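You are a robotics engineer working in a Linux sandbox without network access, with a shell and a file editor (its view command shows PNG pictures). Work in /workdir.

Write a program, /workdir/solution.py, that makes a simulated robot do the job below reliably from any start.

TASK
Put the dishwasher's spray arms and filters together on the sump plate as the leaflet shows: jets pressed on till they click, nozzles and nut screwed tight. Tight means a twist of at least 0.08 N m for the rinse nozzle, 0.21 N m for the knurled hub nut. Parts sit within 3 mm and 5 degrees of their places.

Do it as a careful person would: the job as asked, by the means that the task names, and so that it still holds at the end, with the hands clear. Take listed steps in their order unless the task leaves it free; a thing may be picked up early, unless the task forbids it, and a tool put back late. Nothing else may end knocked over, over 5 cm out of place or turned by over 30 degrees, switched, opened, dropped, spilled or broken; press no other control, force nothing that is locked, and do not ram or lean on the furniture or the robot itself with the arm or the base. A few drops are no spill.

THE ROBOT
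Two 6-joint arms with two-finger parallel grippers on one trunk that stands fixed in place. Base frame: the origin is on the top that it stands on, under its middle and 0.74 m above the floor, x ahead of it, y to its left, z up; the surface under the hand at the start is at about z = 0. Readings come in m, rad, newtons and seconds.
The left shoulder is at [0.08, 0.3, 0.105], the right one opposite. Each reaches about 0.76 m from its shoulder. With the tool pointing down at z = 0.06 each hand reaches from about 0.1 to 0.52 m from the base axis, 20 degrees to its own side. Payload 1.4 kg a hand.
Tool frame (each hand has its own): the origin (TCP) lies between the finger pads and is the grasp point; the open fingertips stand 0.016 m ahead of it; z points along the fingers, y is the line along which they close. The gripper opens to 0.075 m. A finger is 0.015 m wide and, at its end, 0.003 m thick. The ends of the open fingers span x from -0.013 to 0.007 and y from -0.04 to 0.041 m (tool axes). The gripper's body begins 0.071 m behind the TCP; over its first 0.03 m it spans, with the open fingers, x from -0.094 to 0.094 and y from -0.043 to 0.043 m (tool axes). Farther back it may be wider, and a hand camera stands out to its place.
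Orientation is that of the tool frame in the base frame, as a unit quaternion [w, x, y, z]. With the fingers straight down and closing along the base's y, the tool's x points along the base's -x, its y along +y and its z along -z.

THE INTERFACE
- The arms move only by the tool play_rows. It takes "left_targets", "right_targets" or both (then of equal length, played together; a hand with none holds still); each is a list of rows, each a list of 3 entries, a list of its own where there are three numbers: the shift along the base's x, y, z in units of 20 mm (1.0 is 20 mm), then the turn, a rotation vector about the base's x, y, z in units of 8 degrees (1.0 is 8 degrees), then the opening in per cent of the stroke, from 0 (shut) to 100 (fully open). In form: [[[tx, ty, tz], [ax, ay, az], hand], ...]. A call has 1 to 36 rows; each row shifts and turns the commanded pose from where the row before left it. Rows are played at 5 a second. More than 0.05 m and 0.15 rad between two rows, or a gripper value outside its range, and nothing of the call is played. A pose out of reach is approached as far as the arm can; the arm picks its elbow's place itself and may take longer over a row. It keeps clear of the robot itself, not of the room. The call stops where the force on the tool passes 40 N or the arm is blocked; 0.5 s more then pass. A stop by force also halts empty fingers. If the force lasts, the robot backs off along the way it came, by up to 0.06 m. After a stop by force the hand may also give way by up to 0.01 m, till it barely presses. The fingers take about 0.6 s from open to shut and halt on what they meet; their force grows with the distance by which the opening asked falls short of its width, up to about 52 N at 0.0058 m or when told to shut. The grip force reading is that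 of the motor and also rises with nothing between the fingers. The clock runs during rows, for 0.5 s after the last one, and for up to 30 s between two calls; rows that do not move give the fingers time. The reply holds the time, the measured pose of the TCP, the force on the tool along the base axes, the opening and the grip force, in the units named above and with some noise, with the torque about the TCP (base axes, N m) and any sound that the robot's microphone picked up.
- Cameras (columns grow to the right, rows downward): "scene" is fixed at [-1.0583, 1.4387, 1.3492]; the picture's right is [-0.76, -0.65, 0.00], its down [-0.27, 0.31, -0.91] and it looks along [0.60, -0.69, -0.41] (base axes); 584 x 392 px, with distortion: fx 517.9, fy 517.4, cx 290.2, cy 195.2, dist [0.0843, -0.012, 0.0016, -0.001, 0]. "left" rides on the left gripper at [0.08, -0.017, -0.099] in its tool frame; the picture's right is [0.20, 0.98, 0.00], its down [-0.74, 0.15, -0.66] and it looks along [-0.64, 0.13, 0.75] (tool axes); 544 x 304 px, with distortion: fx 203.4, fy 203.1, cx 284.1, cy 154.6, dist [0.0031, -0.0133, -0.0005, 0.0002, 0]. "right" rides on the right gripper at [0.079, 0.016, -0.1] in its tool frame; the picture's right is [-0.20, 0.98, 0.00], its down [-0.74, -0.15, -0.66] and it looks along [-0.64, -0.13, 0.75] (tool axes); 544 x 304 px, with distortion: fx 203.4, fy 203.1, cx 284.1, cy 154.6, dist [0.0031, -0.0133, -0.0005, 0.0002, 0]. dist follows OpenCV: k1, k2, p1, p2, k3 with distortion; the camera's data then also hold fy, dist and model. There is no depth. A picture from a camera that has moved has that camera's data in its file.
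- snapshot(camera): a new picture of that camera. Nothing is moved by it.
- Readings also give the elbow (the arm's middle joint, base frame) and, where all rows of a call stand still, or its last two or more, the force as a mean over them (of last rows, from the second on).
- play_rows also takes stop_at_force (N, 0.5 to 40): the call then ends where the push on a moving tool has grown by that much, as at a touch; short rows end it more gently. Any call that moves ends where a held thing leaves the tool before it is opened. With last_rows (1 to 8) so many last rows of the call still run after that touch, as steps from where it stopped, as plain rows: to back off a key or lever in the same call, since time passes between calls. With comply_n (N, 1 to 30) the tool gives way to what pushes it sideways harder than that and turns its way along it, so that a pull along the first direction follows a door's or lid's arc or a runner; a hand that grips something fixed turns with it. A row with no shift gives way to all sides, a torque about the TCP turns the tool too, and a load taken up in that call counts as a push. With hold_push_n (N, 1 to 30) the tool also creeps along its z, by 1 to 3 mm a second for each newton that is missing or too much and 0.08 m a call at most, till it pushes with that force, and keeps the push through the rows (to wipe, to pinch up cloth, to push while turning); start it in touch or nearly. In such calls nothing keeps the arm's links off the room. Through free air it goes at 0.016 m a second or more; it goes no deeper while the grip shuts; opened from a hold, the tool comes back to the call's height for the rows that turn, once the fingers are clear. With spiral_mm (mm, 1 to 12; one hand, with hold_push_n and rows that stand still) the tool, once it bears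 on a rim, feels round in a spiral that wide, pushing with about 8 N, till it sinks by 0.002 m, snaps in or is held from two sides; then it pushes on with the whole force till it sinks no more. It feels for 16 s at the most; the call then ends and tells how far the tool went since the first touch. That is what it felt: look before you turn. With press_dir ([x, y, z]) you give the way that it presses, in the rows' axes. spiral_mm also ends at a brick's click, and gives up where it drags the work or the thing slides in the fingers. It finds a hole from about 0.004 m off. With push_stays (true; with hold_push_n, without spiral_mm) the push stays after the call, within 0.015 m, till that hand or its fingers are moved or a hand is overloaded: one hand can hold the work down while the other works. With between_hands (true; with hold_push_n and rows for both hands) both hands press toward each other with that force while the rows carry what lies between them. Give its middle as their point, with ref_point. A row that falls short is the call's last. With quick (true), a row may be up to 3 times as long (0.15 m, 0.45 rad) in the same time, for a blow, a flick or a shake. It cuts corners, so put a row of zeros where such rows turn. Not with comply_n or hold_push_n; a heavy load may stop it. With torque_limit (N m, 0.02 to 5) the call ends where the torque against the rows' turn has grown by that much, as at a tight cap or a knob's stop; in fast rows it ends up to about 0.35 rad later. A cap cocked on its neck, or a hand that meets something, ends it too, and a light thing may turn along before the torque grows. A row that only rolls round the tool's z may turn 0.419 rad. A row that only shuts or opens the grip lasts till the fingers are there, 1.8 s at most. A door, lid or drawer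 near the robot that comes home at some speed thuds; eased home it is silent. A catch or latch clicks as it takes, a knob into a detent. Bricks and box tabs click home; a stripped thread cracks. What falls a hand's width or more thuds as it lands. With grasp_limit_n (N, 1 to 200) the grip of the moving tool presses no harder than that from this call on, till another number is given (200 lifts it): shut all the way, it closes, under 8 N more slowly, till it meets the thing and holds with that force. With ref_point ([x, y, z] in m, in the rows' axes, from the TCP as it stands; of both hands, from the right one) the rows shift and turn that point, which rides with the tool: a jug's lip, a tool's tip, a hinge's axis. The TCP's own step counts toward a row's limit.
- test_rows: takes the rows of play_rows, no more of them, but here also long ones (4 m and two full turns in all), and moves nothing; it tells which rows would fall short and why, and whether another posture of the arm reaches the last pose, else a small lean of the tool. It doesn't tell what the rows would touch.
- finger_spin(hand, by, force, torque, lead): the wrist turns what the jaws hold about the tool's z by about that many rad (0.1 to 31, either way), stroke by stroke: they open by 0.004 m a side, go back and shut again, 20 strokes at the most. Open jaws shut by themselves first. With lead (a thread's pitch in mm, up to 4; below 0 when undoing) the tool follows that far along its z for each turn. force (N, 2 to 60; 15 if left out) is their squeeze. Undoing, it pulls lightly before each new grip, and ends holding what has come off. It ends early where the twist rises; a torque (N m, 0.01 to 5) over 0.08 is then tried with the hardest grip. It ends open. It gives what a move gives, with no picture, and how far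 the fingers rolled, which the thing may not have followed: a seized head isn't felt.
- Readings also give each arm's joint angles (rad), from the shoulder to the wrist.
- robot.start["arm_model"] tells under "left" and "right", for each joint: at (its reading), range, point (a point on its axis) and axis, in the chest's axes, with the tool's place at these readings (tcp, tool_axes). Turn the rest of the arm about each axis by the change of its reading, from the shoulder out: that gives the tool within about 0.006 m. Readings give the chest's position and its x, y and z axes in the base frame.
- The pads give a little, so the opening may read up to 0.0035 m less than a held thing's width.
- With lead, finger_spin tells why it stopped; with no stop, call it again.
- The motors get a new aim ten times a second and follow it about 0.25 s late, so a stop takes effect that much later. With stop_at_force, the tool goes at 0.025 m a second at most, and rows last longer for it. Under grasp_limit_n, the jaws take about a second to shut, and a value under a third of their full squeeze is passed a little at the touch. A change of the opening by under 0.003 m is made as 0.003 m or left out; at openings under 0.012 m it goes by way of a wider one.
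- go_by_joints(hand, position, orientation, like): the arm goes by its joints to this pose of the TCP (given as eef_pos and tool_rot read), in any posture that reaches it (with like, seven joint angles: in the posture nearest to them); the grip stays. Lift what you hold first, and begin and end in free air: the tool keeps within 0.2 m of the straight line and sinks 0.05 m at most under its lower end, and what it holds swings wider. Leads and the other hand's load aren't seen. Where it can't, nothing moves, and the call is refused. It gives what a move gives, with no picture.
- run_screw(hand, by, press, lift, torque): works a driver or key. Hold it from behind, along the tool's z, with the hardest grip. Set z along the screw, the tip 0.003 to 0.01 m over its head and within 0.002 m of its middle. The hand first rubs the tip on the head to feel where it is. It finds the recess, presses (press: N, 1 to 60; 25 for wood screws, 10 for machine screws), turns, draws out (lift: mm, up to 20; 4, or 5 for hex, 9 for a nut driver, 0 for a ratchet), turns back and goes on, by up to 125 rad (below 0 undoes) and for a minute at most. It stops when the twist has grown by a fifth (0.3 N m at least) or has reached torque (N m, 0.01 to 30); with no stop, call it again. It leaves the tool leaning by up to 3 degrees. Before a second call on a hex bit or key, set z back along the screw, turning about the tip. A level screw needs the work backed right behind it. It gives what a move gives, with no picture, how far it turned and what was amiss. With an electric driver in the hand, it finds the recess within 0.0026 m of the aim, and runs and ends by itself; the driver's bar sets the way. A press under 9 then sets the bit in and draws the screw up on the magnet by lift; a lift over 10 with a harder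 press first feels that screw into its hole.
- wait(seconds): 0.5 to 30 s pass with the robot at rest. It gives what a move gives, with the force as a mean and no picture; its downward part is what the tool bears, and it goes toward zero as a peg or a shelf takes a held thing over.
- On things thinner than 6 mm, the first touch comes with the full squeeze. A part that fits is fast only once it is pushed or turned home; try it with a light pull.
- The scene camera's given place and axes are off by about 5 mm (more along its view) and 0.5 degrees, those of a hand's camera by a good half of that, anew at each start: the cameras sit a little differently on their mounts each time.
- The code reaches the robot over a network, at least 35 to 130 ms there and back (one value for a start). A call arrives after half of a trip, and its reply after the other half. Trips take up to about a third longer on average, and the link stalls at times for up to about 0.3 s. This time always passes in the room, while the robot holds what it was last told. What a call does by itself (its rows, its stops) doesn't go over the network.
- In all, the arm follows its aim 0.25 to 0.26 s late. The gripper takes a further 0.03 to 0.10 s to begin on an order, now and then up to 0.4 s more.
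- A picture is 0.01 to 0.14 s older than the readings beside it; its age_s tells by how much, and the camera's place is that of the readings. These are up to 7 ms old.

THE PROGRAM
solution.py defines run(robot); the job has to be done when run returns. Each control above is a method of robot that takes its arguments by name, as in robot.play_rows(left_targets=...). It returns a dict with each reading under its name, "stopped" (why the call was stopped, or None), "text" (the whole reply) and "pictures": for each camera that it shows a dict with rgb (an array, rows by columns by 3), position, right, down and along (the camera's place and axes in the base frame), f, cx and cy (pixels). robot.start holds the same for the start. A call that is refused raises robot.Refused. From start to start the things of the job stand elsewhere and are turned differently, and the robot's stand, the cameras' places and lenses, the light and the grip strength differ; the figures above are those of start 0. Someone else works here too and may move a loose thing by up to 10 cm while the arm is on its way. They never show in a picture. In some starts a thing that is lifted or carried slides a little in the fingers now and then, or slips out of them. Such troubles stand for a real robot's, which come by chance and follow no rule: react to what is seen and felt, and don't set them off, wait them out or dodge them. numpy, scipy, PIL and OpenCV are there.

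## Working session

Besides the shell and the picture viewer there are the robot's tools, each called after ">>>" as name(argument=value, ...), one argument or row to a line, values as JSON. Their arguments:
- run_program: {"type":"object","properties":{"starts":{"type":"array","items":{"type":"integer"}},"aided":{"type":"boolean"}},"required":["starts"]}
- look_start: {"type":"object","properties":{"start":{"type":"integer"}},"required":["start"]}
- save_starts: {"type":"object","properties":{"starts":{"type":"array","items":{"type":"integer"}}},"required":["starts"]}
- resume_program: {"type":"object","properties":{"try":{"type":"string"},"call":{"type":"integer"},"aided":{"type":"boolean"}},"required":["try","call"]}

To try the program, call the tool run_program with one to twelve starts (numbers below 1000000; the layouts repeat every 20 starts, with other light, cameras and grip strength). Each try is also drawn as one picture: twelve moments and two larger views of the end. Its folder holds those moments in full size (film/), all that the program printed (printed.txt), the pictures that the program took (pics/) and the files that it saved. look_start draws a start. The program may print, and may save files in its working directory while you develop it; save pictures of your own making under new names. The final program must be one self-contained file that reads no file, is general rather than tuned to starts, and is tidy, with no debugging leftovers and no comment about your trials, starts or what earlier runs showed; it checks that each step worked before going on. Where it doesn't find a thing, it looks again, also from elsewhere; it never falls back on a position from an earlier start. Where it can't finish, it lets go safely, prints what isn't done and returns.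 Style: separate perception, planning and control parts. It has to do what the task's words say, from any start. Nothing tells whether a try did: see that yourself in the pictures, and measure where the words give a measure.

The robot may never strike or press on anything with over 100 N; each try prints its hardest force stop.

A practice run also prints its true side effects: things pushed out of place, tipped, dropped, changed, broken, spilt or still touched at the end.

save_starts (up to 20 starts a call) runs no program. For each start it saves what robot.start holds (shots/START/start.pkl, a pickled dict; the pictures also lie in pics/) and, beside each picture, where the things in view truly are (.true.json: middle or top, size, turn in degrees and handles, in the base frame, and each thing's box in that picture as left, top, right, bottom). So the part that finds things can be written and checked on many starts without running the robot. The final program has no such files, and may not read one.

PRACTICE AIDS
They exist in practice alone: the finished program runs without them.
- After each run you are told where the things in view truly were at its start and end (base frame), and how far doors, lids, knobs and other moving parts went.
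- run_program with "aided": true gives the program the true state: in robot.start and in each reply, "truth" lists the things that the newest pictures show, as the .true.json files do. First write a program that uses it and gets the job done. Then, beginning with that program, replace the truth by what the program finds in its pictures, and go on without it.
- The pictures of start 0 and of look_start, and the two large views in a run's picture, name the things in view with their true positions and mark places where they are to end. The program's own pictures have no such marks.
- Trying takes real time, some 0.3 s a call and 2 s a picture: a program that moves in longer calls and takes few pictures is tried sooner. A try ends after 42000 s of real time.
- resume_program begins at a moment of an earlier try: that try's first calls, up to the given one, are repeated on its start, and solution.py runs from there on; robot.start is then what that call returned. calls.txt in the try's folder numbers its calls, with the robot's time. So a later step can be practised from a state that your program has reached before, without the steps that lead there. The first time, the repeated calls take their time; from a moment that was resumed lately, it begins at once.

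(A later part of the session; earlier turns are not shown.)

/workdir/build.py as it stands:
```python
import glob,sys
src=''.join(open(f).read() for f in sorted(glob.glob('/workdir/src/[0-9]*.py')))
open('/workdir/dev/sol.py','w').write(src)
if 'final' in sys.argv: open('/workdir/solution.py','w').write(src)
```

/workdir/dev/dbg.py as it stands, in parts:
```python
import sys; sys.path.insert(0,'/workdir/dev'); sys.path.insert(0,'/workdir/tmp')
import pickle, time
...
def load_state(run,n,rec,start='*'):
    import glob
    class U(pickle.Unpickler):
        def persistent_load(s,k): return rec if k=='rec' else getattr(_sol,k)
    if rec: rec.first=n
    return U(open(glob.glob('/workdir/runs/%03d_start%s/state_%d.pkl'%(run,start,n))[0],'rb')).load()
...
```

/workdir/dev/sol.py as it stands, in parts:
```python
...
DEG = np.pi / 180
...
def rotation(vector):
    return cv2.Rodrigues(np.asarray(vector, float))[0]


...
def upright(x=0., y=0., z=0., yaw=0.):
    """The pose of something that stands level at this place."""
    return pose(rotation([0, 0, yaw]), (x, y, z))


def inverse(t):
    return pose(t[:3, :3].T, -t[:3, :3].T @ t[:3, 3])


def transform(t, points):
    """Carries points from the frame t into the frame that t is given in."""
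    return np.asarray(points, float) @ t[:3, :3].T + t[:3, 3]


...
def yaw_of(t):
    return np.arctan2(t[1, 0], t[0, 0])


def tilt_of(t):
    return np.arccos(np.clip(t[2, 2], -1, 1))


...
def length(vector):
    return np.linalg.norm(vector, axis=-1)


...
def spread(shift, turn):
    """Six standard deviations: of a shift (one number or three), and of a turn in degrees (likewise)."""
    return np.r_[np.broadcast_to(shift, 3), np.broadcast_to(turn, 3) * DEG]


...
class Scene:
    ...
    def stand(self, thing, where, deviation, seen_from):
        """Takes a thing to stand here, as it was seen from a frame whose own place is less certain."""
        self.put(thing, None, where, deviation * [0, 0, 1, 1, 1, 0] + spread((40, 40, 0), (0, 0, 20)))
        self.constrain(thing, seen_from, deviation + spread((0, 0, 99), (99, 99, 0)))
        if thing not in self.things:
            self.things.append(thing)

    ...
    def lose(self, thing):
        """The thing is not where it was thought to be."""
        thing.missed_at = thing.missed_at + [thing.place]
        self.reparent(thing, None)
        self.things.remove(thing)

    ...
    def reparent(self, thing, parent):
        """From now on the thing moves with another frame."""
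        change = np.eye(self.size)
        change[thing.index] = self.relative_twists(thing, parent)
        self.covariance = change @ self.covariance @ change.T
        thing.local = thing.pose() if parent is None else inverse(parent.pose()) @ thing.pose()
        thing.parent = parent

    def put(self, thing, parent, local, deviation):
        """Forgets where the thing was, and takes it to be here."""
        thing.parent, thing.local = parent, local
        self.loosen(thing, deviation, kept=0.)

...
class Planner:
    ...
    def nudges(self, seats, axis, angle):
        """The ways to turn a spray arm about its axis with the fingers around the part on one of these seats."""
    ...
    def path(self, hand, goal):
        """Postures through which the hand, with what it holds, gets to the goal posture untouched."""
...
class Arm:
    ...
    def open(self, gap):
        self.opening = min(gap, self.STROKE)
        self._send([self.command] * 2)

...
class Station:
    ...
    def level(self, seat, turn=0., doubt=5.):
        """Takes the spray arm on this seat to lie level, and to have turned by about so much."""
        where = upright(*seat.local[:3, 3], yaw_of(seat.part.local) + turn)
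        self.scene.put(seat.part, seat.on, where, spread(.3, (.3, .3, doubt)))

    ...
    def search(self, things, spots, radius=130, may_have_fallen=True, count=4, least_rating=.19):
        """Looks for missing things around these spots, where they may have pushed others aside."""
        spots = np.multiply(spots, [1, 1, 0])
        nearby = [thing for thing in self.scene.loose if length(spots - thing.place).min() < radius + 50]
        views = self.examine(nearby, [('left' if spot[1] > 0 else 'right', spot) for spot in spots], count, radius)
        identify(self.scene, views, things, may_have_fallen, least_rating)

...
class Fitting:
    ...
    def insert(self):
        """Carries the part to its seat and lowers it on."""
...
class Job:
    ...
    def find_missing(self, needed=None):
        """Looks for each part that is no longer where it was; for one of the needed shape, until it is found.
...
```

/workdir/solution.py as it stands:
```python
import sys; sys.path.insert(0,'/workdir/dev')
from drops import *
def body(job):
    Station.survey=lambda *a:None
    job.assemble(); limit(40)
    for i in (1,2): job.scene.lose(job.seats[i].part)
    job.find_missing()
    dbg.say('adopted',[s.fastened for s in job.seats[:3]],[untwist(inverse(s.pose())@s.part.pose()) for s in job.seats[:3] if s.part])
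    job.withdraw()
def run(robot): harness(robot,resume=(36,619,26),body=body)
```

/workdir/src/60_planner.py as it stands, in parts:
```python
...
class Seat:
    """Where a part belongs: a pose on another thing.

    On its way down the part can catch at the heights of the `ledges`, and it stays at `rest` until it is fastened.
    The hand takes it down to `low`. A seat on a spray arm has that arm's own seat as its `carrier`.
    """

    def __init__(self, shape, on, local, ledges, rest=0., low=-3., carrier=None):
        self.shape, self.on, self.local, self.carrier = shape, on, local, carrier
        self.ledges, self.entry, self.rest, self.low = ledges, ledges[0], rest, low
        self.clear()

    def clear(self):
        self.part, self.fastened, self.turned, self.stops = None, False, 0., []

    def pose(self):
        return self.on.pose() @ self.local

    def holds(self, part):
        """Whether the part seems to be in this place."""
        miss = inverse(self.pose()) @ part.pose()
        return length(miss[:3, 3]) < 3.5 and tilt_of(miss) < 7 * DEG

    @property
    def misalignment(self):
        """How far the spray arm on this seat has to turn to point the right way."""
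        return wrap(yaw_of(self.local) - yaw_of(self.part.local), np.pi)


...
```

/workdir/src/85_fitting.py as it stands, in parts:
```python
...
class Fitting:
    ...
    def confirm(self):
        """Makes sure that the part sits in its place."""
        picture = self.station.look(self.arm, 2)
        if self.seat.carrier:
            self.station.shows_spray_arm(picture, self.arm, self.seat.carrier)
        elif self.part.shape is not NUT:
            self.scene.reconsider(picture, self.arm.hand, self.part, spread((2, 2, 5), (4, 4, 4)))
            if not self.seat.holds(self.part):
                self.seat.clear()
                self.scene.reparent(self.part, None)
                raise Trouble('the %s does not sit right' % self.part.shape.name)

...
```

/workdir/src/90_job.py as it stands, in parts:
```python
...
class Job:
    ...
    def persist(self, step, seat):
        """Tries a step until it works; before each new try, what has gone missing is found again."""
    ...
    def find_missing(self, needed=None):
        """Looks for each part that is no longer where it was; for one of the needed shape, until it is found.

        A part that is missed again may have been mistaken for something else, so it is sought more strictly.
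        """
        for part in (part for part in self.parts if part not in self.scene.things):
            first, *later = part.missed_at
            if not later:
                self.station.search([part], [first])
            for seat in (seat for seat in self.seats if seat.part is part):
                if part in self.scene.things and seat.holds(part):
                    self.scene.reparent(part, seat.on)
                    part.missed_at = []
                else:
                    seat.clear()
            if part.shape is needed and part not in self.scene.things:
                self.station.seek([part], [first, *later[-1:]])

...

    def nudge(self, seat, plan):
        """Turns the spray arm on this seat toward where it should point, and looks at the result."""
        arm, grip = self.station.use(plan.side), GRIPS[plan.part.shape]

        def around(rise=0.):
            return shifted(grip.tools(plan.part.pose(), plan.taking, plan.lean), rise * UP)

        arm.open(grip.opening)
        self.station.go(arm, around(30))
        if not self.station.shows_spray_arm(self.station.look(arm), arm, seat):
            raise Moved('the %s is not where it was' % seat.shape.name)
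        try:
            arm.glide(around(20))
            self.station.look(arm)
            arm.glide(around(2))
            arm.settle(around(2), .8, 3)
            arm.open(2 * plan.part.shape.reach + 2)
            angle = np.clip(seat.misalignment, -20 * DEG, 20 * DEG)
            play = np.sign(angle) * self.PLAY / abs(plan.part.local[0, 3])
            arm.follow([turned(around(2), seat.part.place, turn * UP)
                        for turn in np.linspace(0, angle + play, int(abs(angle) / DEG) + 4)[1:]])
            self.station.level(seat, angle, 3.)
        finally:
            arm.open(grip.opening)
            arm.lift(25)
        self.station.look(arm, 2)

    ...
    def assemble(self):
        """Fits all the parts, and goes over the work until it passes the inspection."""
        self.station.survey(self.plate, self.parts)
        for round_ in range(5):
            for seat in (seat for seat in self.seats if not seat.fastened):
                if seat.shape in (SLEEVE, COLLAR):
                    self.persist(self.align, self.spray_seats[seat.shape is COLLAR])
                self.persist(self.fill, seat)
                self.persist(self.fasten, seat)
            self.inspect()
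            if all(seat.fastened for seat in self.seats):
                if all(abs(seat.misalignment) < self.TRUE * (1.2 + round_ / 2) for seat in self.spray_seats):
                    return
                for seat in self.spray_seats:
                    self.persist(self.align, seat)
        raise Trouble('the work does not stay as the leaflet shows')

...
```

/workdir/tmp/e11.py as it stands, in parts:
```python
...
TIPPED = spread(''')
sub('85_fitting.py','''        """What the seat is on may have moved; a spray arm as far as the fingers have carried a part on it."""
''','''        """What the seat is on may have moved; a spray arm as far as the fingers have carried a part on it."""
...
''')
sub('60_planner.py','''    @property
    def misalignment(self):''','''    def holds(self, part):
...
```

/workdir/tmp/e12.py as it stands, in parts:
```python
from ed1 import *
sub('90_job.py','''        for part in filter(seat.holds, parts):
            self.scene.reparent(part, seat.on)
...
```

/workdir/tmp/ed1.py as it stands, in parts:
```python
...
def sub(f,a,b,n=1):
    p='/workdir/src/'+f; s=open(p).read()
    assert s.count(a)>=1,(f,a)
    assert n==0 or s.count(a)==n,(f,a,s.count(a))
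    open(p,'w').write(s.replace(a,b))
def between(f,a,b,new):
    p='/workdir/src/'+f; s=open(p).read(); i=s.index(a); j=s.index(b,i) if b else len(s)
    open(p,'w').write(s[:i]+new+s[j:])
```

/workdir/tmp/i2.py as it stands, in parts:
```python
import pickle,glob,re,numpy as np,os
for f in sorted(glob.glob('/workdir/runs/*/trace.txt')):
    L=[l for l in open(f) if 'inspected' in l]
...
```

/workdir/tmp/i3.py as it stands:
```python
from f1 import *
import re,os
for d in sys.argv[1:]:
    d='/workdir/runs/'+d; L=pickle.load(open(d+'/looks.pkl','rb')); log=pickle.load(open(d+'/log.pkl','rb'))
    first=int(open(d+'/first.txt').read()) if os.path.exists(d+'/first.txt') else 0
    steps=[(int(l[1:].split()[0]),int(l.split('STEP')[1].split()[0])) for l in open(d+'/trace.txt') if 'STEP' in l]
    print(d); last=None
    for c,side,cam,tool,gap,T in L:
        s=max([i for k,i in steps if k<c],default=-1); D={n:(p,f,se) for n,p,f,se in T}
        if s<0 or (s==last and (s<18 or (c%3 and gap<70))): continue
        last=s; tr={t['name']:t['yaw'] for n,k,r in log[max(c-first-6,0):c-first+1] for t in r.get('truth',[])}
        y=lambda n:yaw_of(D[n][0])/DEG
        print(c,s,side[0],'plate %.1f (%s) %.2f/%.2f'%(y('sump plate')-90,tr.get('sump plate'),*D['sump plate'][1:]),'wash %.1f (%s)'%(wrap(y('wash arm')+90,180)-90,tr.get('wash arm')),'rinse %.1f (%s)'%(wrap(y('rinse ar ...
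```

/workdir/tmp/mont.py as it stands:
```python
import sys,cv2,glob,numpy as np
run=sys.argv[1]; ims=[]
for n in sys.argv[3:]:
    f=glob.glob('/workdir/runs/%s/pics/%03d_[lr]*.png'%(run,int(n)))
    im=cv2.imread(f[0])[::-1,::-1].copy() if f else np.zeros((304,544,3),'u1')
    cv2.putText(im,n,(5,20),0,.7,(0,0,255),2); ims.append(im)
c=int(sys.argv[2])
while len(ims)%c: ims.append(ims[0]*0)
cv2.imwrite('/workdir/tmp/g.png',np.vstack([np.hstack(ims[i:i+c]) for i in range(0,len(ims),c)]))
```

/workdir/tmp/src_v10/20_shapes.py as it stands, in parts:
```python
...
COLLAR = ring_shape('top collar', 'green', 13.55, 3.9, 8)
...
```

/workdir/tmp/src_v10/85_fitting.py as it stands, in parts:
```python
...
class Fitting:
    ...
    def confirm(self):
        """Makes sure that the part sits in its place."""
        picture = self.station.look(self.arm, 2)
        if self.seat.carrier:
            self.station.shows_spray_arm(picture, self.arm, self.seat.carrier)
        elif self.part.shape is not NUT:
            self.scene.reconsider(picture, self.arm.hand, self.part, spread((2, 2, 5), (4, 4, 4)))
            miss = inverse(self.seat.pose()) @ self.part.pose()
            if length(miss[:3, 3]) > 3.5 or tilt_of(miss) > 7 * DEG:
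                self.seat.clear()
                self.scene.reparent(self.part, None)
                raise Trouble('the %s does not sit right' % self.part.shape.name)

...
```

```bash
cd /workdir/tmp; grep -n "STEP\|inspected\|nudge\|adopted\|identify\|TROUBLE\|contra" ../runs/055_start26/trace.txt | cut -c1-260; python3 i3.py 055_start26
```

```text
1:[619 976s] STEP 13 rinse nozzle fill cpu 0
7:[646 1012s] STEP 13 rinse nozzle fasten cpu 5
13:[746 1205s] STEP 14 rinse nozzle fill cpu 15
21:[779 1256s] STEP 14 rinse nozzle fasten cpu 20
26:[861 1422s] STEP 15 rinse nozzle fill cpu 27
32:[892 1465s] STEP 15 rinse nozzle fasten cpu 32
37:[974 1627s] STEP 16 rinse nozzle fill cpu 41
43:[1007 1669s] STEP 16 rinse nozzle fasten cpu 45
48:[1085 1837s]  nudge rinse arm 1.9 right lean 20
50:[1097 1861s]  nudged to -0.3 fit 0.35 (true [335.  24.] z[106. 128.] yaw 34.0 tilt 0)
51:[1097 1861s] STEP 17 top collar fill cpu 57
62:[1137 1916s] STEP 18 knurled hub nut fill cpu 63
73:[1180 1982s] STEP 18 knurled hub nut fasten cpu 68
78:[1332 2315s] inspected [np.float64(5.3), np.float64(-0.6)] 0.16 0.29 0.53 0.21 0.38 0.35 0.34 0.37 0.59 0.48 0.50 0.45 0.33 0.30 0.35 0.42 0.34 0.36 0.49
79:[1332 2315s]  nudge wash arm 5.3 left lean 10
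80:[1347 2341s]  nudged to 0.6 fit 0.44 (true [335.  23.] z[64. 90.] yaw -92.0 tilt 0)
82:[1358 2363s] inspected [np.float64(0.7), np.float64(-5.3)] 0.27 0.31 0.55 0.10 0.44 0.05 0.29 0.45 0.55 0.50 0.54 0.44 0.29 0.34 0.28 0.39 0.31 0.27 0.37
83:[1358 2363s]  nudge rinse arm -5.3 right lean 15
84:[1370 2380s]  nudged to 0.5 fit 0.34 (true [335.  23.] z[106. 128.] yaw 33.0 tilt 0)
86:[1382 2409s] inspected [np.float64(0.8), np.float64(0.6)] 0.22 0.33 0.55 0.10 0.46 0.04 0.36 0.52 0.60 0.49 0.48 0.40 0.32 0.34 0.32 0.40 0.38 0.31 0.42
89:[1391 2427s] identify 4 views: cup(299,-34) middle [298. -49.  28.] tilt 46 rating 0.33F (true [298. -47.] z[ 8. 50.] yaw -91.0 tilt 0)
90:[1400 2475s] identify 4 views: pip(388,-111) middle [ 389. -112.   54.] tilt 0 rating 0.36F (true [ 389. -110.] z[  8. 101.] yaw -54.0 tilt 0)
91:[1400 2475s] adopted [True, False, True] [array([ 0.15, -0.3 ,  0.16, -0.01,  0.  ,  0.01]), array([-1.39, -2.37, -1.08, -0.  ,  0.01,  0.05])]
/workdir/runs/055_start26
622 13 r plate -91.4 (-91.0) 0.58/0.19 wash -91.4 (-92.0) rinse 33.1 (33.0) pipe 0.53/0.53
750 14 r plate -91.5 (-91.0) 0.38/0.04 wash -94.1 (-94.0) rinse 31.7 (32.0) pipe 0.47/0.00
865 15 r plate -91.5 (-91.0) 0.61/0.00 wash -95.3 (-95.0) rinse 33.1 (33.0) pipe 0.59/0.00
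977 16 r plate -91.5 (-91.0) 0.29/0.48 wash -95.1 (-95.0) rinse 32.5 (33.0) pipe 0.48/0.78
1100 17 r plate -91.5 (-91.0) 0.44/0.12 wash -97.0 (-97.0) rinse 33.7 (34.0) pipe 0.65/0.06
1140 18 r plate -91.5 (-91.0) 0.43/0.00 wash -96.8 (-97.0) rinse 34.1 (34.0) pipe 0.61/0.00
1152 18 r plate -91.5 (-91.0) 0.57/0.16 wash -96.8 (-97.0) rinse 34.1 (34.0) pipe 0.61/0.00
1164 18 r plate -91.3 (-91.0) 0.56/0.17 wash -96.7 (-97.0) rinse 34.4 (34.0) pipe 0.61/0.00
1221 18 l plate -91.8 (-91.0) 0.50/0.26 wash -96.9 (-97.0) rinse 33.8 (34.0) pipe 0.59/0.79
1239 18 l plate -91.8 (-91.0) 0.53/0.25 wash -96.9 (-97.0) rinse 33.8 (34.0) pipe 0.59/0.79
1245 18 l plate -91.7 (-91.0) 0.52/0.25 wash -97.0 (-97.0) rinse 33.7 (34.0) pipe 0.57/0.79
1266 18 l plate -91.7 (-91.0) 0.52/0.25 wash -97.0 (-97.0) rinse 33.8 (34.0) pipe 0.58/0.79
1272 18 l plate -91.7 (-91.0) 0.54/0.24 wash -97.0 (-97.0) rinse 33.7 (34.0) pipe 0.61/0.79
1324 18 l plate -91.6 (-91.0) 0.48/0.42 wash -96.9 (-97.0) rinse 33.8 (34.0) pipe 0.41/0.37
1326 18 l plate -91.5 (-91.0) 0.51/0.50 wash -96.9 (-97.0) rinse 34.3 (34.0) pipe 0.53/0.72
1330 18 r plate -91.6 (-91.0) 0.51/0.49 wash -97.2 (-97.0) rinse 33.9 (34.0) pipe 0.50/0.82
1332 18 r plate -91.6 (-91.0) 0.46/0.43 wash -96.9 (-97.0) rinse 34.0 (34.0) pipe 0.53/0.84
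1338 18 l plate -91.6 (-91.0) 0.50/0.44 wash -96.9 (-97.0) rinse 34.1 (34.0) pipe 0.53/0.00
1347 18 l plate -91.6 (-91.0) 0.49/0.48 wash -92.2 (-92.0) rinse 34.1 (39.0) pipe 0.53/0.00
1350 18 l plate -91.6 (-91.0) 0.47/0.42 wash -92.3 (-92.0) rinse 38.1 (39.0) pipe 0.46/0.39
1352 18 l plate -91.6 (-91.0) 0.52/0.46 wash -92.6 (-92.0) rinse 38.8 (39.0) pipe 0.49/0.64
1356 18 r plate -91.7 (-91.0) 0.50/0.48 wash -92.6 (-92.0) rinse 38.4 (39.0) pipe 0.49/0.82
1358 18 r plate -91.7 (-91.0) 0.46/0.42 wash -92.4 (-92.0) rinse 38.6 (39.0) pipe 0.55/0.84
1374 18 l plate -91.6 (-91.0) 0.44/0.42 wash -92.3 (-92.0) rinse 32.8 (33.0) pipe 0.35/0.31
1376 18 l plate -91.6 (-91.0) 0.50/0.50 wash -92.5 (-92.0) rinse 33.0 (33.0) pipe 0.49/0.64
1380 18 r plate -91.7 (-91.0) 0.48/0.47 wash -92.6 (-92.0) rinse 32.6 (33.0) pipe 0.48/0.83
1382 18 r plate -91.7 (-91.0) 0.46/0.44 wash -92.5 (-92.0) rinse 32.8 (33.0) pipe 0.55/0.84Traceback (most recent call last):
  File "/workdir/tmp/i3.py", line 13, in <module>
    print(c,s,side[0],'plate %.1f (%s) %.2f/%.2f'%(y('sump plate')-90,tr.get('sump plate'),*D['sump plate'][1:]),'wash %.1f (%s)'%(wrap(y('wash arm')+90,180)-90,tr.get('wash arm')),'rinse %.1f (%s)'%(wrap(y('rinse arm'),180),tr.get('rinse arm')),'pipe %.2f/%.2f'%D['overflow pipe'][1:])
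                                                                                                                                                                                                                                                                       ~^^^^^^^^^^^^^^^^^
KeyError: 'overflow pipe'
```

```bash
cd /workdir/tmp; grep -n "middle" ../src/20_shapes.py; cat > e13.py <<'EOF'
from ed1 import *
between('60_planner.py','    def holds(self, part):','    @property\n    def misalignment','''    def holds(self, part):
        """Whether the middle of the part is where it would be on this seat."""
        return length(transform(part.pose(), self.shape.middle) - transform(self.pose(), self.shape.middle)) < 4

''')
sub('85_fitting.py','''            if not self.seat.holds(self.part):
''','''            miss = inverse(self.seat.pose()) @ self.part.pose()
            if length(miss[:3, 3]) > 3.5 or tilt_of(miss) > 7 * DEG:
''')
sub('90_job.py','''                    self.scene.reparent(part, seat.on)
''','''                    turn = upright(yaw=yaw_of(part.pose()) - yaw_of(seat.pose()))
                    self.scene.put(part, seat.on, seat.local @ turn, spread(1, 1))
''')
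sub('90_job.py','''        """Turns the spray arm on this seat toward where it should point, and looks at the result."""''',
'''        """Turns the spray arm on this seat, and one that rests on it, toward where it should point."""''')
sub('90_job.py','''            self.station.level(seat, angle, 3.)
''','''            for moved_seat in self.spray_seats[self.spray_seats.index(seat):]:
                if moved_seat.part:
                    self.station.level(moved_seat, angle, 3.)
''')
sub('90_job.py','''    def nudge(self, seat, plan):''','''    def align_all(self):
        for seat in (seat for seat in self.spray_seats if seat.part):
            self.persist(self.align, seat)

    def nudge(self, seat, plan):''')
sub('90_job.py','''                    self.persist(self.align, self.spray_seats[seat.shape is COLLAR])
''','''                    self.align_all()
''')
sub('90_job.py','''                for seat in self.spray_seats:
                    self.persist(self.align, seat)
        raise''','''                self.align_all()
        raise''')
EOF
python3 e13.py; cd ..; python3 build.py; awk 'length>120' src/*; sed -n '/def align(self/,$p' src/90_job.py; grep -n "def yaw_of" -A4 src/10*
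```

```text
126:    """A kind of thing. Its origin is the middle of its underside; a long thing lies along x."""
134:        self.box, self.middle = (self.points.min(0), self.points.max(0)), self.height / 2 * UP
137:        """The pose at which it lies so tilted on a level floor, with its middle over the origin."""
138:        where = pose(rotation([tilt, 0, 0])) @ pose(place=-self.middle)
164:    """A hub with two blades, on which studs stand at the given distances from the middle."""
229:# Room that the hands keep out of. The leaflet's is given from the middle between the two trays.
    def align(self, seat):
        """Turns a spray arm until it points as the leaflet shows, with the fingers loosely around its last part."""
        ends = [other for other in self.seats if other.carrier is seat and other.fastened]
        ends = sorted(ends, key=lambda end: -abs(end.local[0, 3]))[:2]
        for _ in range(4 + int(abs(seat.misalignment) / (20 * DEG))):
            if abs(seat.misalignment) < self.TRUE or not ends:
                return
            plans = self.planner.nudges(ends, seat.part.place, np.clip(seat.misalignment, -20 * DEG, 20 * DEG))
            if not plans:
                break
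            self.nudge(seat, min(plans, key=lambda plan: plan.cost))
        if abs(seat.misalignment) > 3 * DEG:
            raise Trouble('the %s does not point the right way' % seat.shape.name)

    def align_all(self):
        for seat in (seat for seat in self.spray_seats if seat.part):
            self.persist(self.align, seat)

    def nudge(self, seat, plan):
        """Turns the spray arm on this seat, and one that rests on it, toward where it should point."""
        arm, grip = self.station.use(plan.side), GRIPS[plan.part.shape]

        def around(rise=0.):
            return shifted(grip.tools(plan.part.pose(), plan.taking, plan.lean), rise * UP)

        arm.open(grip.opening)
        self.station.go(arm, around(30))
        if not self.station.shows_spray_arm(self.station.look(arm), arm, seat):
            raise Moved('the %s is not where it was' % seat.shape.name)
        try:
            arm.glide(around(20))
            self.station.look(arm)
            arm.glide(around(2))
            arm.settle(around(2), .8, 3)
            arm.open(2 * plan.part.shape.reach + 2)
            angle = np.clip(seat.misalignment, -20 * DEG, 20 * DEG)
            play = np.sign(angle) * self.PLAY / abs(plan.part.local[0, 3])
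            arm.follow([turned(around(2), seat.part.place, turn * UP)
                        for turn in np.linspace(0, angle + play, int(abs(angle) / DEG) + 4)[1:]])
            for moved_seat in self.spray_seats[self.spray_seats.index(seat):]:
                if moved_seat.part:
                    self.station.level(moved_seat, angle, 3.)
        finally:
            arm.open(grip.opening)
            arm.lift(25)
        self.station.look(arm, 2)

    def inspect(self):
        """Looks the work over from both sides. Notes how the spray arms point, and which parts are gone."""
        targets = [(side, self.plate.place + 60 * UP) for side in self.station.arms]
        self.scene.loosen(self.plate, SHIFTED / 2)
        self.station.examine([seat.part for seat in self.seats if seat.part], targets, 2)
        self.find_missing()

    def assemble(self):
        """Fits all the parts, and goes over the work until it passes the inspection."""
        self.station.survey(self.plate, self.parts)
        for round_ in range(5):
            for seat in (seat for seat in self.seats if not seat.fastened):
                if seat.shape in (SLEEVE, COLLAR):
                    self.align_all()
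                self.persist(self.fill, seat)
                self.persist(self.fasten, seat)
            self.inspect()
            if all(seat.fastened for seat in self.seats):
                if all(abs(seat.misalignment) < self.TRUE * (1.2 + round_ / 2) for seat in self.spray_seats):
                    return
                self.align_all()
        raise Trouble('the work does not stay as the leaflet shows')

    def withdraw(self):
        """Takes both hands clear of the work."""
        for arm in self.station.arms.values():
            try:
                self.station.park(arm)
            except Trouble as trouble:
                print('A hand stays where it is, because %s.' % trouble)


def run(robot):
    """Does the job; where that proves impossible, lets go and tells what is left."""
    job = Job(robot)
    try:
        job.assemble()
        print('Everything is fitted.')
    except Trouble as trouble:
        print('Stopped, because %s.' % trouble)
        undone = [seat.shape.name for seat in job.seats if not seat.fastened]
        print('Not done: %s.' % (', '.join(undone) or 'pointing the spray arms'))
    job.withdraw()
92:def yaw_of(t):
93-    return np.arctan2(t[1, 0], t[0, 0])
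94-
95-
96-def tilt_of(t):
```

```bash
cd /workdir/tmp; cat > i4.py <<'EOF'
import sys; sys.path.insert(0,'/workdir/dev')
from dbg import *
import glob,re
seen=set()
for f in sorted(glob.glob('/workdir/runs/*/trace.txt'))[::-1]:
    run,start=map(int,re.search(r'/(\d+)_start(\d+)/',f).groups())
    L=[l for l in open(f) if 'STEP 17' in l]
    if not L or start%20 in seen: continue
    n=int(L[0][1:].split()[0])
    try: job=load_state(run,n,None,start)
    except Exception as e: print(run,start,'unloadable',type(e).__name__); continue
    seen.add(start%20); out=[]
    try:
      for seat in [job.seats[4],job.seats[12]]:
        ends=sorted([o for o in job.seats if o.carrier is seat and o.fastened],key=lambda e:-abs(e.local[0,3]))[:2]
        for a in (-8,8):
            P=job.planner.nudges(ends,seat.part.place,a*DEG); out.append('%d:%.1f'%(len(P),min([p.cost for p in P],default=99)))
    except Exception as e: out.append(repr(e))
    print(run,start,out,flush=True)
print(sorted(seen))
EOF
python3 i4.py
```

```text
55 26 ['93:4.5', '92:4.5', '62:4.8', '59:4.6']
36 27 ['93:4.2', '95:4.5', '55:4.1', '57:3.9']
36 25 ['74:4.5', '79:4.7', '48:4.5', '52:4.3']
36 24 ['78:4.5', '81:4.8', '47:4.5', '50:4.3']
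35 37 ['87:4.5', '94:5.0', '52:3.7', '53:3.7']
35 30 ['90:4.3', '95:4.3', '47:4.2', '46:4.2']
35 23 ['88:4.4', '86:4.7', '51:4.5', '53:4.3']
35 22 ['72:4.2', '72:4.5', '48:4.2', '54:4.0']
35 21 ['87:4.2', '91:4.6', '52:4.2', '54:4.0']
35 20 ['87:4.2', '93:4.6', '55:3.9', '58:3.8']
25 8 ['AttributeError("\'Planner\' object has no attribute \'unseen\'")']
25 18 ['AttributeError("\'Planner\' object has no attribute \'unseen\'")']
25 14 ['AttributeError("\'Planner\' object has no attribute \'unseen\'")']
24 9 ['AttributeError("\'Seat\' object has no attribute \'fastened\'")']
24 19 ['AttributeError("\'Seat\' object has no attribute \'fastened\'")']
24 16 ['AttributeError("\'Seat\' object has no attribute \'fastened\'")']
24 15 ['AttributeError("\'Seat\' object has no attribute \'fastened\'")']
24 13 ['AttributeError("\'Seat\' object has no attribute \'fastened\'")']
24 12 ['AttributeError("\'Seat\' object has no attribute \'fastened\'")']
24 11 ['AttributeError("\'Seat\' object has no attribute \'fastened\'")']
[0, 1, 2, 3, 4, 5, 6, 7, 8, 9, 10, 11, 12, 13, 14, 15, 16, 17, 18, 19]
```

```bash
cd /workdir/tmp; cat > i5.py <<'EOF'
import sys; sys.path.insert(0,'/workdir/dev')
from dbg import *
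job=load_state(55,1180,None,26); sc=job.scene
found={1:(np.array([298.,-49,28]),46),2:(np.array([389.,-112,54]),0),0:(np.array([270.,140,20]),90)}
def search(things,spots):
    t=things[0]; i=[s.part for s in job.seats].index(t); m,tilt=found[i]
    sc.stand(t,pose(place=m)@pose(rotation([tilt*DEG,0,0]))@pose(place=-t.shape.middle),spread(2.5,4),sc.hands['left'].base)
job.station.search=search
for i in found: sc.lose(job.seats[i].part)
job.find_missing()
for s in job.seats[:3]: print(s.shape.name,s.fastened,s.part and (s.part.parent is job.plate,s.part.place,tilt_of(s.part.pose()),s.part.missed_at))
print([t.shape.name for t in sc.loose])
EOF
python3 i5.py; cd ..; python3 build.py final; python3 -m pyflakes solution.py 2>&1 | head; awk 'length>120' solution.py | wc -l; wc -l solution.py; cp solution.py tmp/final_v11.py; rm -rf tmp/src_v11; cp -r src tmp/src_v11
```

```text
filter cup False None
filter cup True (True, array([297.35, -47.21,   8.37]), np.float64(0.000886415505865123), [])
overflow pipe True (True, array([ 388.9 , -110.24,    8.3 ]), np.float64(0.000886415505865123), [])
['filter cup']
python3.13: No module named pyflakes
0
2499 solution.py
```

>>> run_program(
  starts=[186,188,189,191,192],
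)

```text
start 186: the program ran to its end; ended at 1471 s after 856 calls; force stops 0; side effects: none; picture: runs/056_start186/film.png
truly, at the start (base frame, m): sump plate middle [0.335, 0.023, 0.07], turned -91.0 degrees; filter cup middle [0.45, 0.395, 0.025], turned -90.0 degrees; filter cup middle [0.445, -0.285, 0.025], turned -90.0 degrees; overflow pipe middle [0.445, -0.352, 0.051], turned -90.0 degrees; bearing bush middle [0.388, 0.418, 0.01], turned -90.0 degrees; wash arm middle [0.35, 0.278, 0.017], turned 0.0 degrees; spacer sleeve middle [0.388, 0.358, 0.016], turned -90.0 degrees; rinse arm middle [0.35, -0.215, 0.015], turned 0.0 degrees; top collar middle [0.36, -0.292, 0.008], turned -90.0 degrees; knurled hub nut middle [0.36, -0.354, 0.012], turned -90.0 degrees; wash jet middle [0.242, 0.42, 0.013], turned -90.0 degrees; wash jet middle [0.242, 0.365, 0.013], turned -90.0 degrees; wash jet middle [0.288, 0.42, 0.013], turned -90.0 degrees; wash jet middle [0.288, 0.365, 0.013], turned -90.0 degrees; wash jet middle [0.334, 0.42, 0.013], turned -90.0 degrees; wash jet middle [0.334, 0.365, 0.013], turned -90.0 degrees
truly, at the end (base frame, m): sump plate middle [0.335, 0.023, 0.07], turned -91.0 degrees; filter cup middle [0.301, 0.096, 0.029], turned -103.0 degrees; filter cup middle [0.298, -0.048, 0.029], turned -91.0 degrees; overflow pipe middle [0.389, -0.11, 0.055], turned -51.0 degrees; bearing bush middle [0.335, 0.024, 0.058], turned -162.0 degrees; wash arm middle [0.336, 0.024, 0.077], turned -91.0 degrees; spacer sleeve middle [0.335, 0.023, 0.094], turned -155.0 degrees; rinse arm middle [0.14, 0.164, 0.011], turned 86.0 degrees; top collar middle [0.36, -0.292, 0.008], turned -90.0 degrees; knurled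 hub nut middle [0.36, -0.354, 0.012], turned -90.0 degrees; wash jet middle [0.337, 0.102, 0.09], turned -170.0 degrees; wash jet middle [0.337, 0.135, 0.09], turned -140.0 degrees; wash jet middle [0.334, -0.087, 0.09], turned 176.0 degrees; wash jet middle [0.336, 0.069, 0.09], turned -145.0 degrees; wash jet middle [0.335, -0.021, 0.09], turned -176.0 degrees; wash jet middle [0.335, -0.054, 0.09], turned -162.0 degrees
Trying again, because the bearing bush is not where it was.
Trying again, because the rinse nozzle is not where it was.
Trying again, because the rinse arm is not where it was.
Trying again, because the rinse arm is not where it was.
Trying again, because the rinse arm is not where it was.
Trying again, because the rinse arm is not where it was.
Trying again, because the rinse arm is not where it was.
Stopped, because the sump plate is not to be found.
Not done: rinse nozzle, rinse nozzle, rinse nozzle, rinse nozzle, top collar, knurled hub nut.

start 188: the program ran to its end; ended at 2175 s after 1343 calls; force stops 0; side effects: none; picture: runs/056_start188/film.png
truly, at the start (base frame, m): sump plate middle [0.333, 0.045, 0.07], turned -88.0 degrees; filter cup middle [0.45, 0.395, 0.025], turned -90.0 degrees; filter cup middle [0.445, -0.285, 0.025], turned -90.0 degrees; overflow pipe middle [0.445, -0.352, 0.051], turned -90.0 degrees; bearing bush middle [0.388, 0.418, 0.01], turned -90.0 degrees; wash arm middle [0.35, 0.278, 0.017], turned 0.0 degrees; spacer sleeve middle [0.388, 0.358, 0.016], turned -90.0 degrees; rinse arm middle [0.35, -0.215, 0.015], turned 0.0 degrees; top collar middle [0.36, -0.292, 0.008], turned -90.0 degrees; knurled hub nut middle [0.36, -0.354, 0.012], turned -90.0 degrees; wash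 jet middle [0.242, 0.365, 0.013], turned -90.0 degrees; wash jet middle [0.288, 0.42, 0.013], turned -90.0 degrees; wash jet middle [0.288, 0.365, 0.013], turned -90.0 degrees; wash jet middle [0.334, 0.42, 0.013], turned -90.0 degrees; wash jet middle [0.334, 0.365, 0.013], turned -90.0 degrees; rinse nozzle middle [0.245, -0.292, 0.013], turned -90.0 degrees
truly, at the end (base frame, m): sump plate middle [0.333, 0.045, 0.07], turned -88.0 degrees; filter cup middle [0.295, 0.117, 0.029], turned -101.0 degrees; filter cup middle [0.299, -0.028, 0.029], turned -87.0 degrees; overflow pipe middle [0.393, -0.085, 0.055], turned -51.0 degrees; bearing bush middle [0.333, 0.046, 0.058], turned -155.0 degrees; wash arm middle [0.333, 0.046, 0.077], turned -89.0 degrees; spacer sleeve middle [0.333, 0.046, 0.094], turned -145.0 degrees; rinse arm middle [0.333, 0.046, 0.117], turned 37.0 degrees; top collar middle [0.333, 0.046, 0.125], turned -43.0 degrees; knurled hub nut middle [0.333, 0.045, 0.137], turned -23.0 degrees; wash jet middle [0.331, 0.157, 0.09], turned -153.0 degrees; wash jet middle [0.332, 0.124, 0.09], turned -169.0 degrees; wash jet middle [0.335, -0.065, 0.09], turned -170.0 degrees; wash jet middle [0.332, 0.091, 0.09], turned -139.0 degrees; wash jet middle [0.334, 0.001, 0.09], turned -163.0 degrees; wash jet middle [0.335, -0.032, 0.09], turned -144.0 degrees
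Trying again, because the rinse nozzle is not where it was.
The rinse nozzle is tight at 0.20 N m.
The rinse nozzle is tight at 0.37 N m.
The rinse nozzle is tight at 0.25 N m.
The rinse nozzle is tight at 0.19 N m.
The knurled hub nut is tight at 0.35 N m.
Everything is fitted.

start 189: the program ran to its end; ended at 2171 s after 1314 calls; force stops 0; side effects: none; picture: runs/056_start189/film.png
truly, at the start (base frame, m): sump plate middle [0.339, -0.012, 0.07], turned -94.0 degrees; filter cup middle [0.45, 0.345, 0.025], turned -90.0 degrees; filter cup middle [0.445, -0.335, 0.025], turned -90.0 degrees; overflow pipe middle [0.445, -0.402, 0.051], turned -90.0 degrees; bearing bush middle [0.388, 0.368, 0.01], turned -90.0 degrees; wash arm middle [0.35, 0.228, 0.017], turned 0.0 degrees; spacer sleeve middle [0.388, 0.28, 0.016], turned 111.0 degrees; rinse arm middle [0.35, -0.265, 0.015], turned 0.0 degrees; top collar middle [0.391, -0.353, 0.008], turned 21.0 degrees; knurled hub nut middle [0.36, -0.404, 0.012], turned -90.0 degrees; wash jet middle [0.242, 0.37, 0.013], turned -90.0 degrees; wash jet middle [0.242, 0.315, 0.013], turned -90.0 degrees; wash jet middle [0.288, 0.37, 0.013], turned -90.0 degrees; wash jet middle [0.288, 0.315, 0.013], turned -90.0 degrees; wash jet middle [0.334, 0.37, 0.013], turned -90.0 degrees; wash jet middle [0.307, 0.285, 0.013], turned 1.0 degrees
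truly, at the end (base frame, m): sump plate middle [0.339, -0.012, 0.07], turned -94.0 degrees; filter cup middle [0.308, 0.062, 0.029], turned -105.0 degrees; filter cup middle [0.299, -0.082, 0.029], turned -91.0 degrees; overflow pipe middle [0.387, -0.147, 0.055], turned -54.0 degrees; wash arm middle [0.339, -0.013, 0.077], turned -94.0 degrees; spacer sleeve middle [0.339, -0.012, 0.094], turned 52.0 degrees; rinse arm middle [0.339, -0.012, 0.117], turned 30.0 degrees; top collar middle [0.338, -0.012, 0.125], turned 76.0 degrees; knurled hub nut middle [0.339, -0.012, 0.137], turned -16.0 degrees; wash jet middle [0.333, -0.091, 0.09], turned 174.0 degrees; wash jet middle [0.345, 0.065, 0.09], turned -155.0 degrees; wash jet middle [0.342, 0.032, 0.09], turned -146.0 degrees; wash jet middle [0.347, 0.098, 0.09], turned -133.0 degrees; wash jet middle [0.335, -0.058, 0.09], turned -149.0 degrees; wash jet middle [0.33, -0.123, 0.09], turned -56.0 degrees; rinse nozzle middle [0.389, 0.017, 0.128], turned 31.0 degrees
The rinse nozzle is tight at 0.23 N m.
The rinse nozzle is tight at 0.23 N m.
The rinse nozzle is tight at 0.30 N m.
The rinse nozzle is tight at 0.21 N m.
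The knurled hub nut is tight at 0.39 N m.
Everything is fitted.

start 191: the program ran to its end; ended at 2266 s after 1455 calls; force stops 0; side effects: none; picture: runs/056_start191/film.png
truly, at the start (base frame, m): sump plate middle [0.333, -0.026, 0.07], turned -89.0 degrees; filter cup middle [0.457, 0.344, 0.025], turned -92.0 degrees; filter cup middle [0.431, -0.336, 0.025], turned -92.0 degrees; overflow pipe middle [0.429, -0.403, 0.051], turned -92.0 degrees; bearing bush middle [0.396, 0.369, 0.01], turned -92.0 degrees; wash arm middle [0.354, 0.23, 0.017], turned -2.0 degrees; spacer sleeve middle [0.369, 0.287, 0.016], turned 24.0 degrees; rinse arm middle [0.338, -0.263, 0.015], turned -2.0 degrees; top collar middle [0.346, -0.34, 0.008], turned -92.0 degrees; knurled hub nut middle [0.344, -0.402, 0.012], turned -92.0 degrees; wash jet middle [0.25, 0.375, 0.013], turned -92.0 degrees; wash jet middle [0.296, 0.374, 0.013], turned -92.0 degrees; wash jet middle [0.294, 0.319, 0.013], turned -92.0 degrees; wash jet middle [0.342, 0.372, 0.013], turned -92.0 degrees; wash jet middle [0.319, 0.288, 0.013], turned -168.0 degrees; rinse nozzle middle [0.286, -0.338, 0.013], turned -92.0 degrees
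truly, at the end (base frame, m): sump plate middle [0.333, -0.026, 0.07], turned -89.0 degrees; filter cup middle [0.295, 0.045, 0.029], turned -102.0 degrees; filter cup middle [0.298, -0.099, 0.029], turned -89.0 degrees; overflow pipe middle [0.392, -0.156, 0.055], turned -66.0 degrees; wash arm middle [0.332, -0.025, 0.077], turned -90.0 degrees; spacer sleeve middle [0.332, -0.025, 0.094], turned -21.0 degrees; rinse arm middle [0.333, -0.025, 0.117], turned 36.0 degrees; top collar middle [0.333, -0.026, 0.125], turned -30.0 degrees; knurled hub nut middle [0.333, -0.026, 0.137], turned -22.0 degrees; wash jet middle [0.333, 0.053, 0.09], turned -156.0 degrees; wash jet middle [0.333, 0.086, 0.09], turned -163.0 degrees; wash jet middle [0.332, -0.103, 0.09], turned -170.0 degrees; wash jet middle [0.333, 0.02, 0.09], turned -136.0 degrees; wash jet middle [0.332, -0.136, 0.09], turned 140.0 degrees; rinse nozzle middle [0.38, 0.009, 0.128], turned 31.0 degrees; rinse nozzle middle [0.247, -0.087, 0.128], turned 31.0 degrees
The rinse nozzle is tight at 0.21 N m.
The rinse nozzle is tight at 0.20 N m.
Trying again, because the rinse nozzle does not go onto its seat.
The rinse nozzle is tight at 0.20 N m.
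The rinse nozzle is tight at 0.20 N m.
The knurled hub nut is tight at 0.41 N m.
Everything is fitted.

start 192: the program ran to its end; ended at 2084 s after 1283 calls; force stops 0; side effects: none; picture: runs/056_start192/film.png
truly, at the start (base frame, m): sump plate middle [0.32, 0.03, 0.07], turned -90.0 degrees; filter cup middle [0.46, 0.395, 0.025], turned -91.0 degrees; filter cup middle [0.443, -0.285, 0.025], turned -91.0 degrees; overflow pipe middle [0.441, -0.352, 0.051], turned -91.0 degrees; bearing bush middle [0.399, 0.419, 0.01], turned -91.0 degrees; wash arm middle [0.358, 0.28, 0.017], turned -1.0 degrees; spacer sleeve middle [0.397, 0.359, 0.016], turned -91.0 degrees; rinse arm middle [0.349, -0.213, 0.015], turned -1.0 degrees; top collar middle [0.357, -0.29, 0.008], turned -91.0 degrees; knurled hub nut middle [0.356, -0.352, 0.012], turned -91.0 degrees; wash jet middle [0.299, 0.423, 0.013], turned -91.0 degrees; wash jet middle [0.298, 0.368, 0.013], turned -91.0 degrees; wash jet middle [0.345, 0.422, 0.013], turned -91.0 degrees; wash jet middle [0.385, 0.322, 0.013], turned 170.0 degrees; rinse nozzle middle [0.297, -0.289, 0.013], turned -91.0 degrees; rinse nozzle middle [0.296, -0.349, 0.013], turned -91.0 degrees
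truly, at the end (base frame, m): sump plate middle [0.32, 0.03, 0.07], turned -90.0 degrees; filter cup middle [0.284, 0.102, 0.029], turned -99.0 degrees; filter cup middle [0.284, -0.043, 0.029], turned -90.0 degrees; overflow pipe middle [0.377, -0.102, 0.055], turned -52.0 degrees; bearing bush middle [0.32, 0.03, 0.058], turned -158.0 degrees; wash arm middle [0.32, 0.029, 0.077], turned -90.0 degrees; spacer sleeve middle [0.32, 0.03, 0.094], turned -129.0 degrees; rinse arm middle [0.32, 0.03, 0.117], turned 34.0 degrees; top collar middle [0.32, 0.03, 0.125], turned -46.0 degrees; knurled hub nut middle [0.32, 0.03, 0.137], turned -19.0 degrees; wash jet middle [0.32, 0.107, 0.09], turned -169.0 degrees; wash jet middle [0.32, 0.14, 0.09], turned -139.0 degrees; wash jet middle [0.32, -0.082, 0.09], turned -170.0 degrees; wash jet middle [0.32, 0.074, 0.09], turned -135.0 degrees; wash jet middle [0.32, -0.049, 0.09], turned -176.0 degrees; rinse nozzle middle [0.368, 0.063, 0.128], turned -81.0 degrees
The rinse nozzle is tight at 0.20 N m.
The rinse nozzle is tight at 0.27 N m.
The rinse nozzle is tight at 0.21 N m.
The rinse nozzle is tight at 0.20 N m.
The knurled hub nut is tight at 0.35 N m.
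Everything is fitted.
```

```bash
cd /workdir/tmp; ls ../runs/056_start186/pics | grep png | sort -n | awk -F_ '$1>520' | sed 's/_left.png/L/;s/_right.png/R/' | tr '\n' ' '; echo; sed -n 520,680p ../runs/056_start186/calls.txt | cut -c1-110 | head -60
```

```text
522R 524R 528R 544R 548L 550L 559L 562L 564L 568L 572L 574L 582L 593L 597R 600R 607R 610R 612R 620R 631R 634R 637R 643R 645R 647R 649R 652R 654R 656R 659R 662R 664R 673R 676R 678R 681R 687R 689R 691R 695R 697R 705L 707L 711R 713R 716R 718R 722L 724L 733L 736L 739L 742L 749L 751L 754L 756L 758L 760L 765R 767R 770R 773R 776R 778R 786L 788L 793R 795R 797R 799R 802R 804R 810R 813R 815R 822R 824R 827R 829R 833L 835L 842L 845L 848L 850L 857L 860L 862L 864L 866L 868L 871L 873L 875L 878L 881L 883L 888L 891L 894L 896L 903L 905L 907L 910L 912L 914L 
520 760.9 s play_rows
521 762.3 s play_rows
522 762.3 s snapshot
523 764.0 s play_rows
524 768.0 s play_rows
525 768.0 s snapshot
526 770.5 s play_rows
527 770.5 s snapshot
528 771.7 s play_rows
529 772.7 s play_rows
530 773.6 s play_rows
531 774.6 s play_rows
532 775.5 s play_rows
533 777.3 s play_rows
534 778.4 s play_rows
535 778.5 s snapshot
536 779.9 s play_rows
537 780.9 s play_rows
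538 781.8 s play_rows
539 782.8 s play_rows
540 783.7 s play_rows
541 785.5 s play_rows
542 788.6 s play_rows
543 789.6 s play_rows
544 790.5 s play_rows
545 792.5 s play_rows
546 792.5 s snapshot
547 799.1 s play_rows
548 800.2 s play_rows
549 803.4 s play_rows
550 803.5 s snapshot
551 804.8 s play_rows
552 804.8 s snapshot
553 806.6 s play_rows
554 808.0 s play_rows
555 808.9 s play_rows
556 810.1 s play_rows
557 811.0 s play_rows
558 812.4 s play_rows
559 812.4 s snapshot
560 814.1 s play_rows
561 818.0 s play_rows
562 818.0 s snapshot
563 820.1 s play_rows
564 820.1 s snapshot
565 821.6 s play_rows
566 822.6 s play_rows
567 823.5 s play_rows
568 824.5 s play_rows
569 825.4 s play_rows
570 827.0 s play_rows
571 827.9 s play_rows
572 828.0 s snapshot
573 829.4 s play_rows
574 830.3 s play_rows
575 831.3 s play_rows
576 832.2 s play_rows
577 833.1 s play_rows
578 834.9 s play_rows
579 836.5 s play_rows
```

View /workdir/runs/056_start186/film.png

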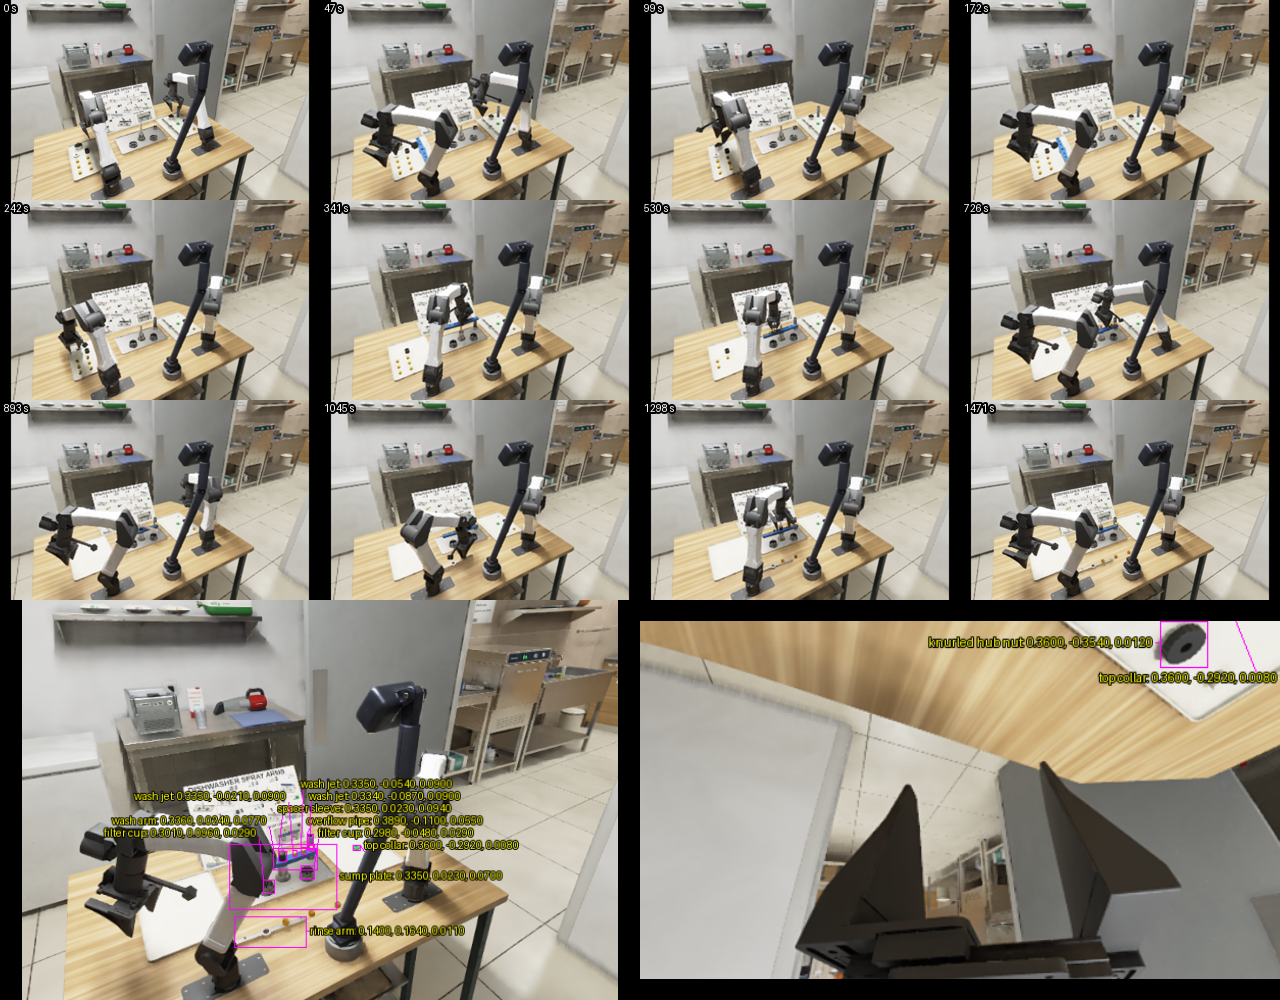

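```bash
cd /workdir/tmp; python3 mont.py 056_start186 3 597 600 607 610 612 620 631 634 637 643 645 647; cp g.png g1.png; python3 mont.py 056_start186 3 652 656 659 662 664 673 676 678 681 687 689 691
```

```text
(no output)
```

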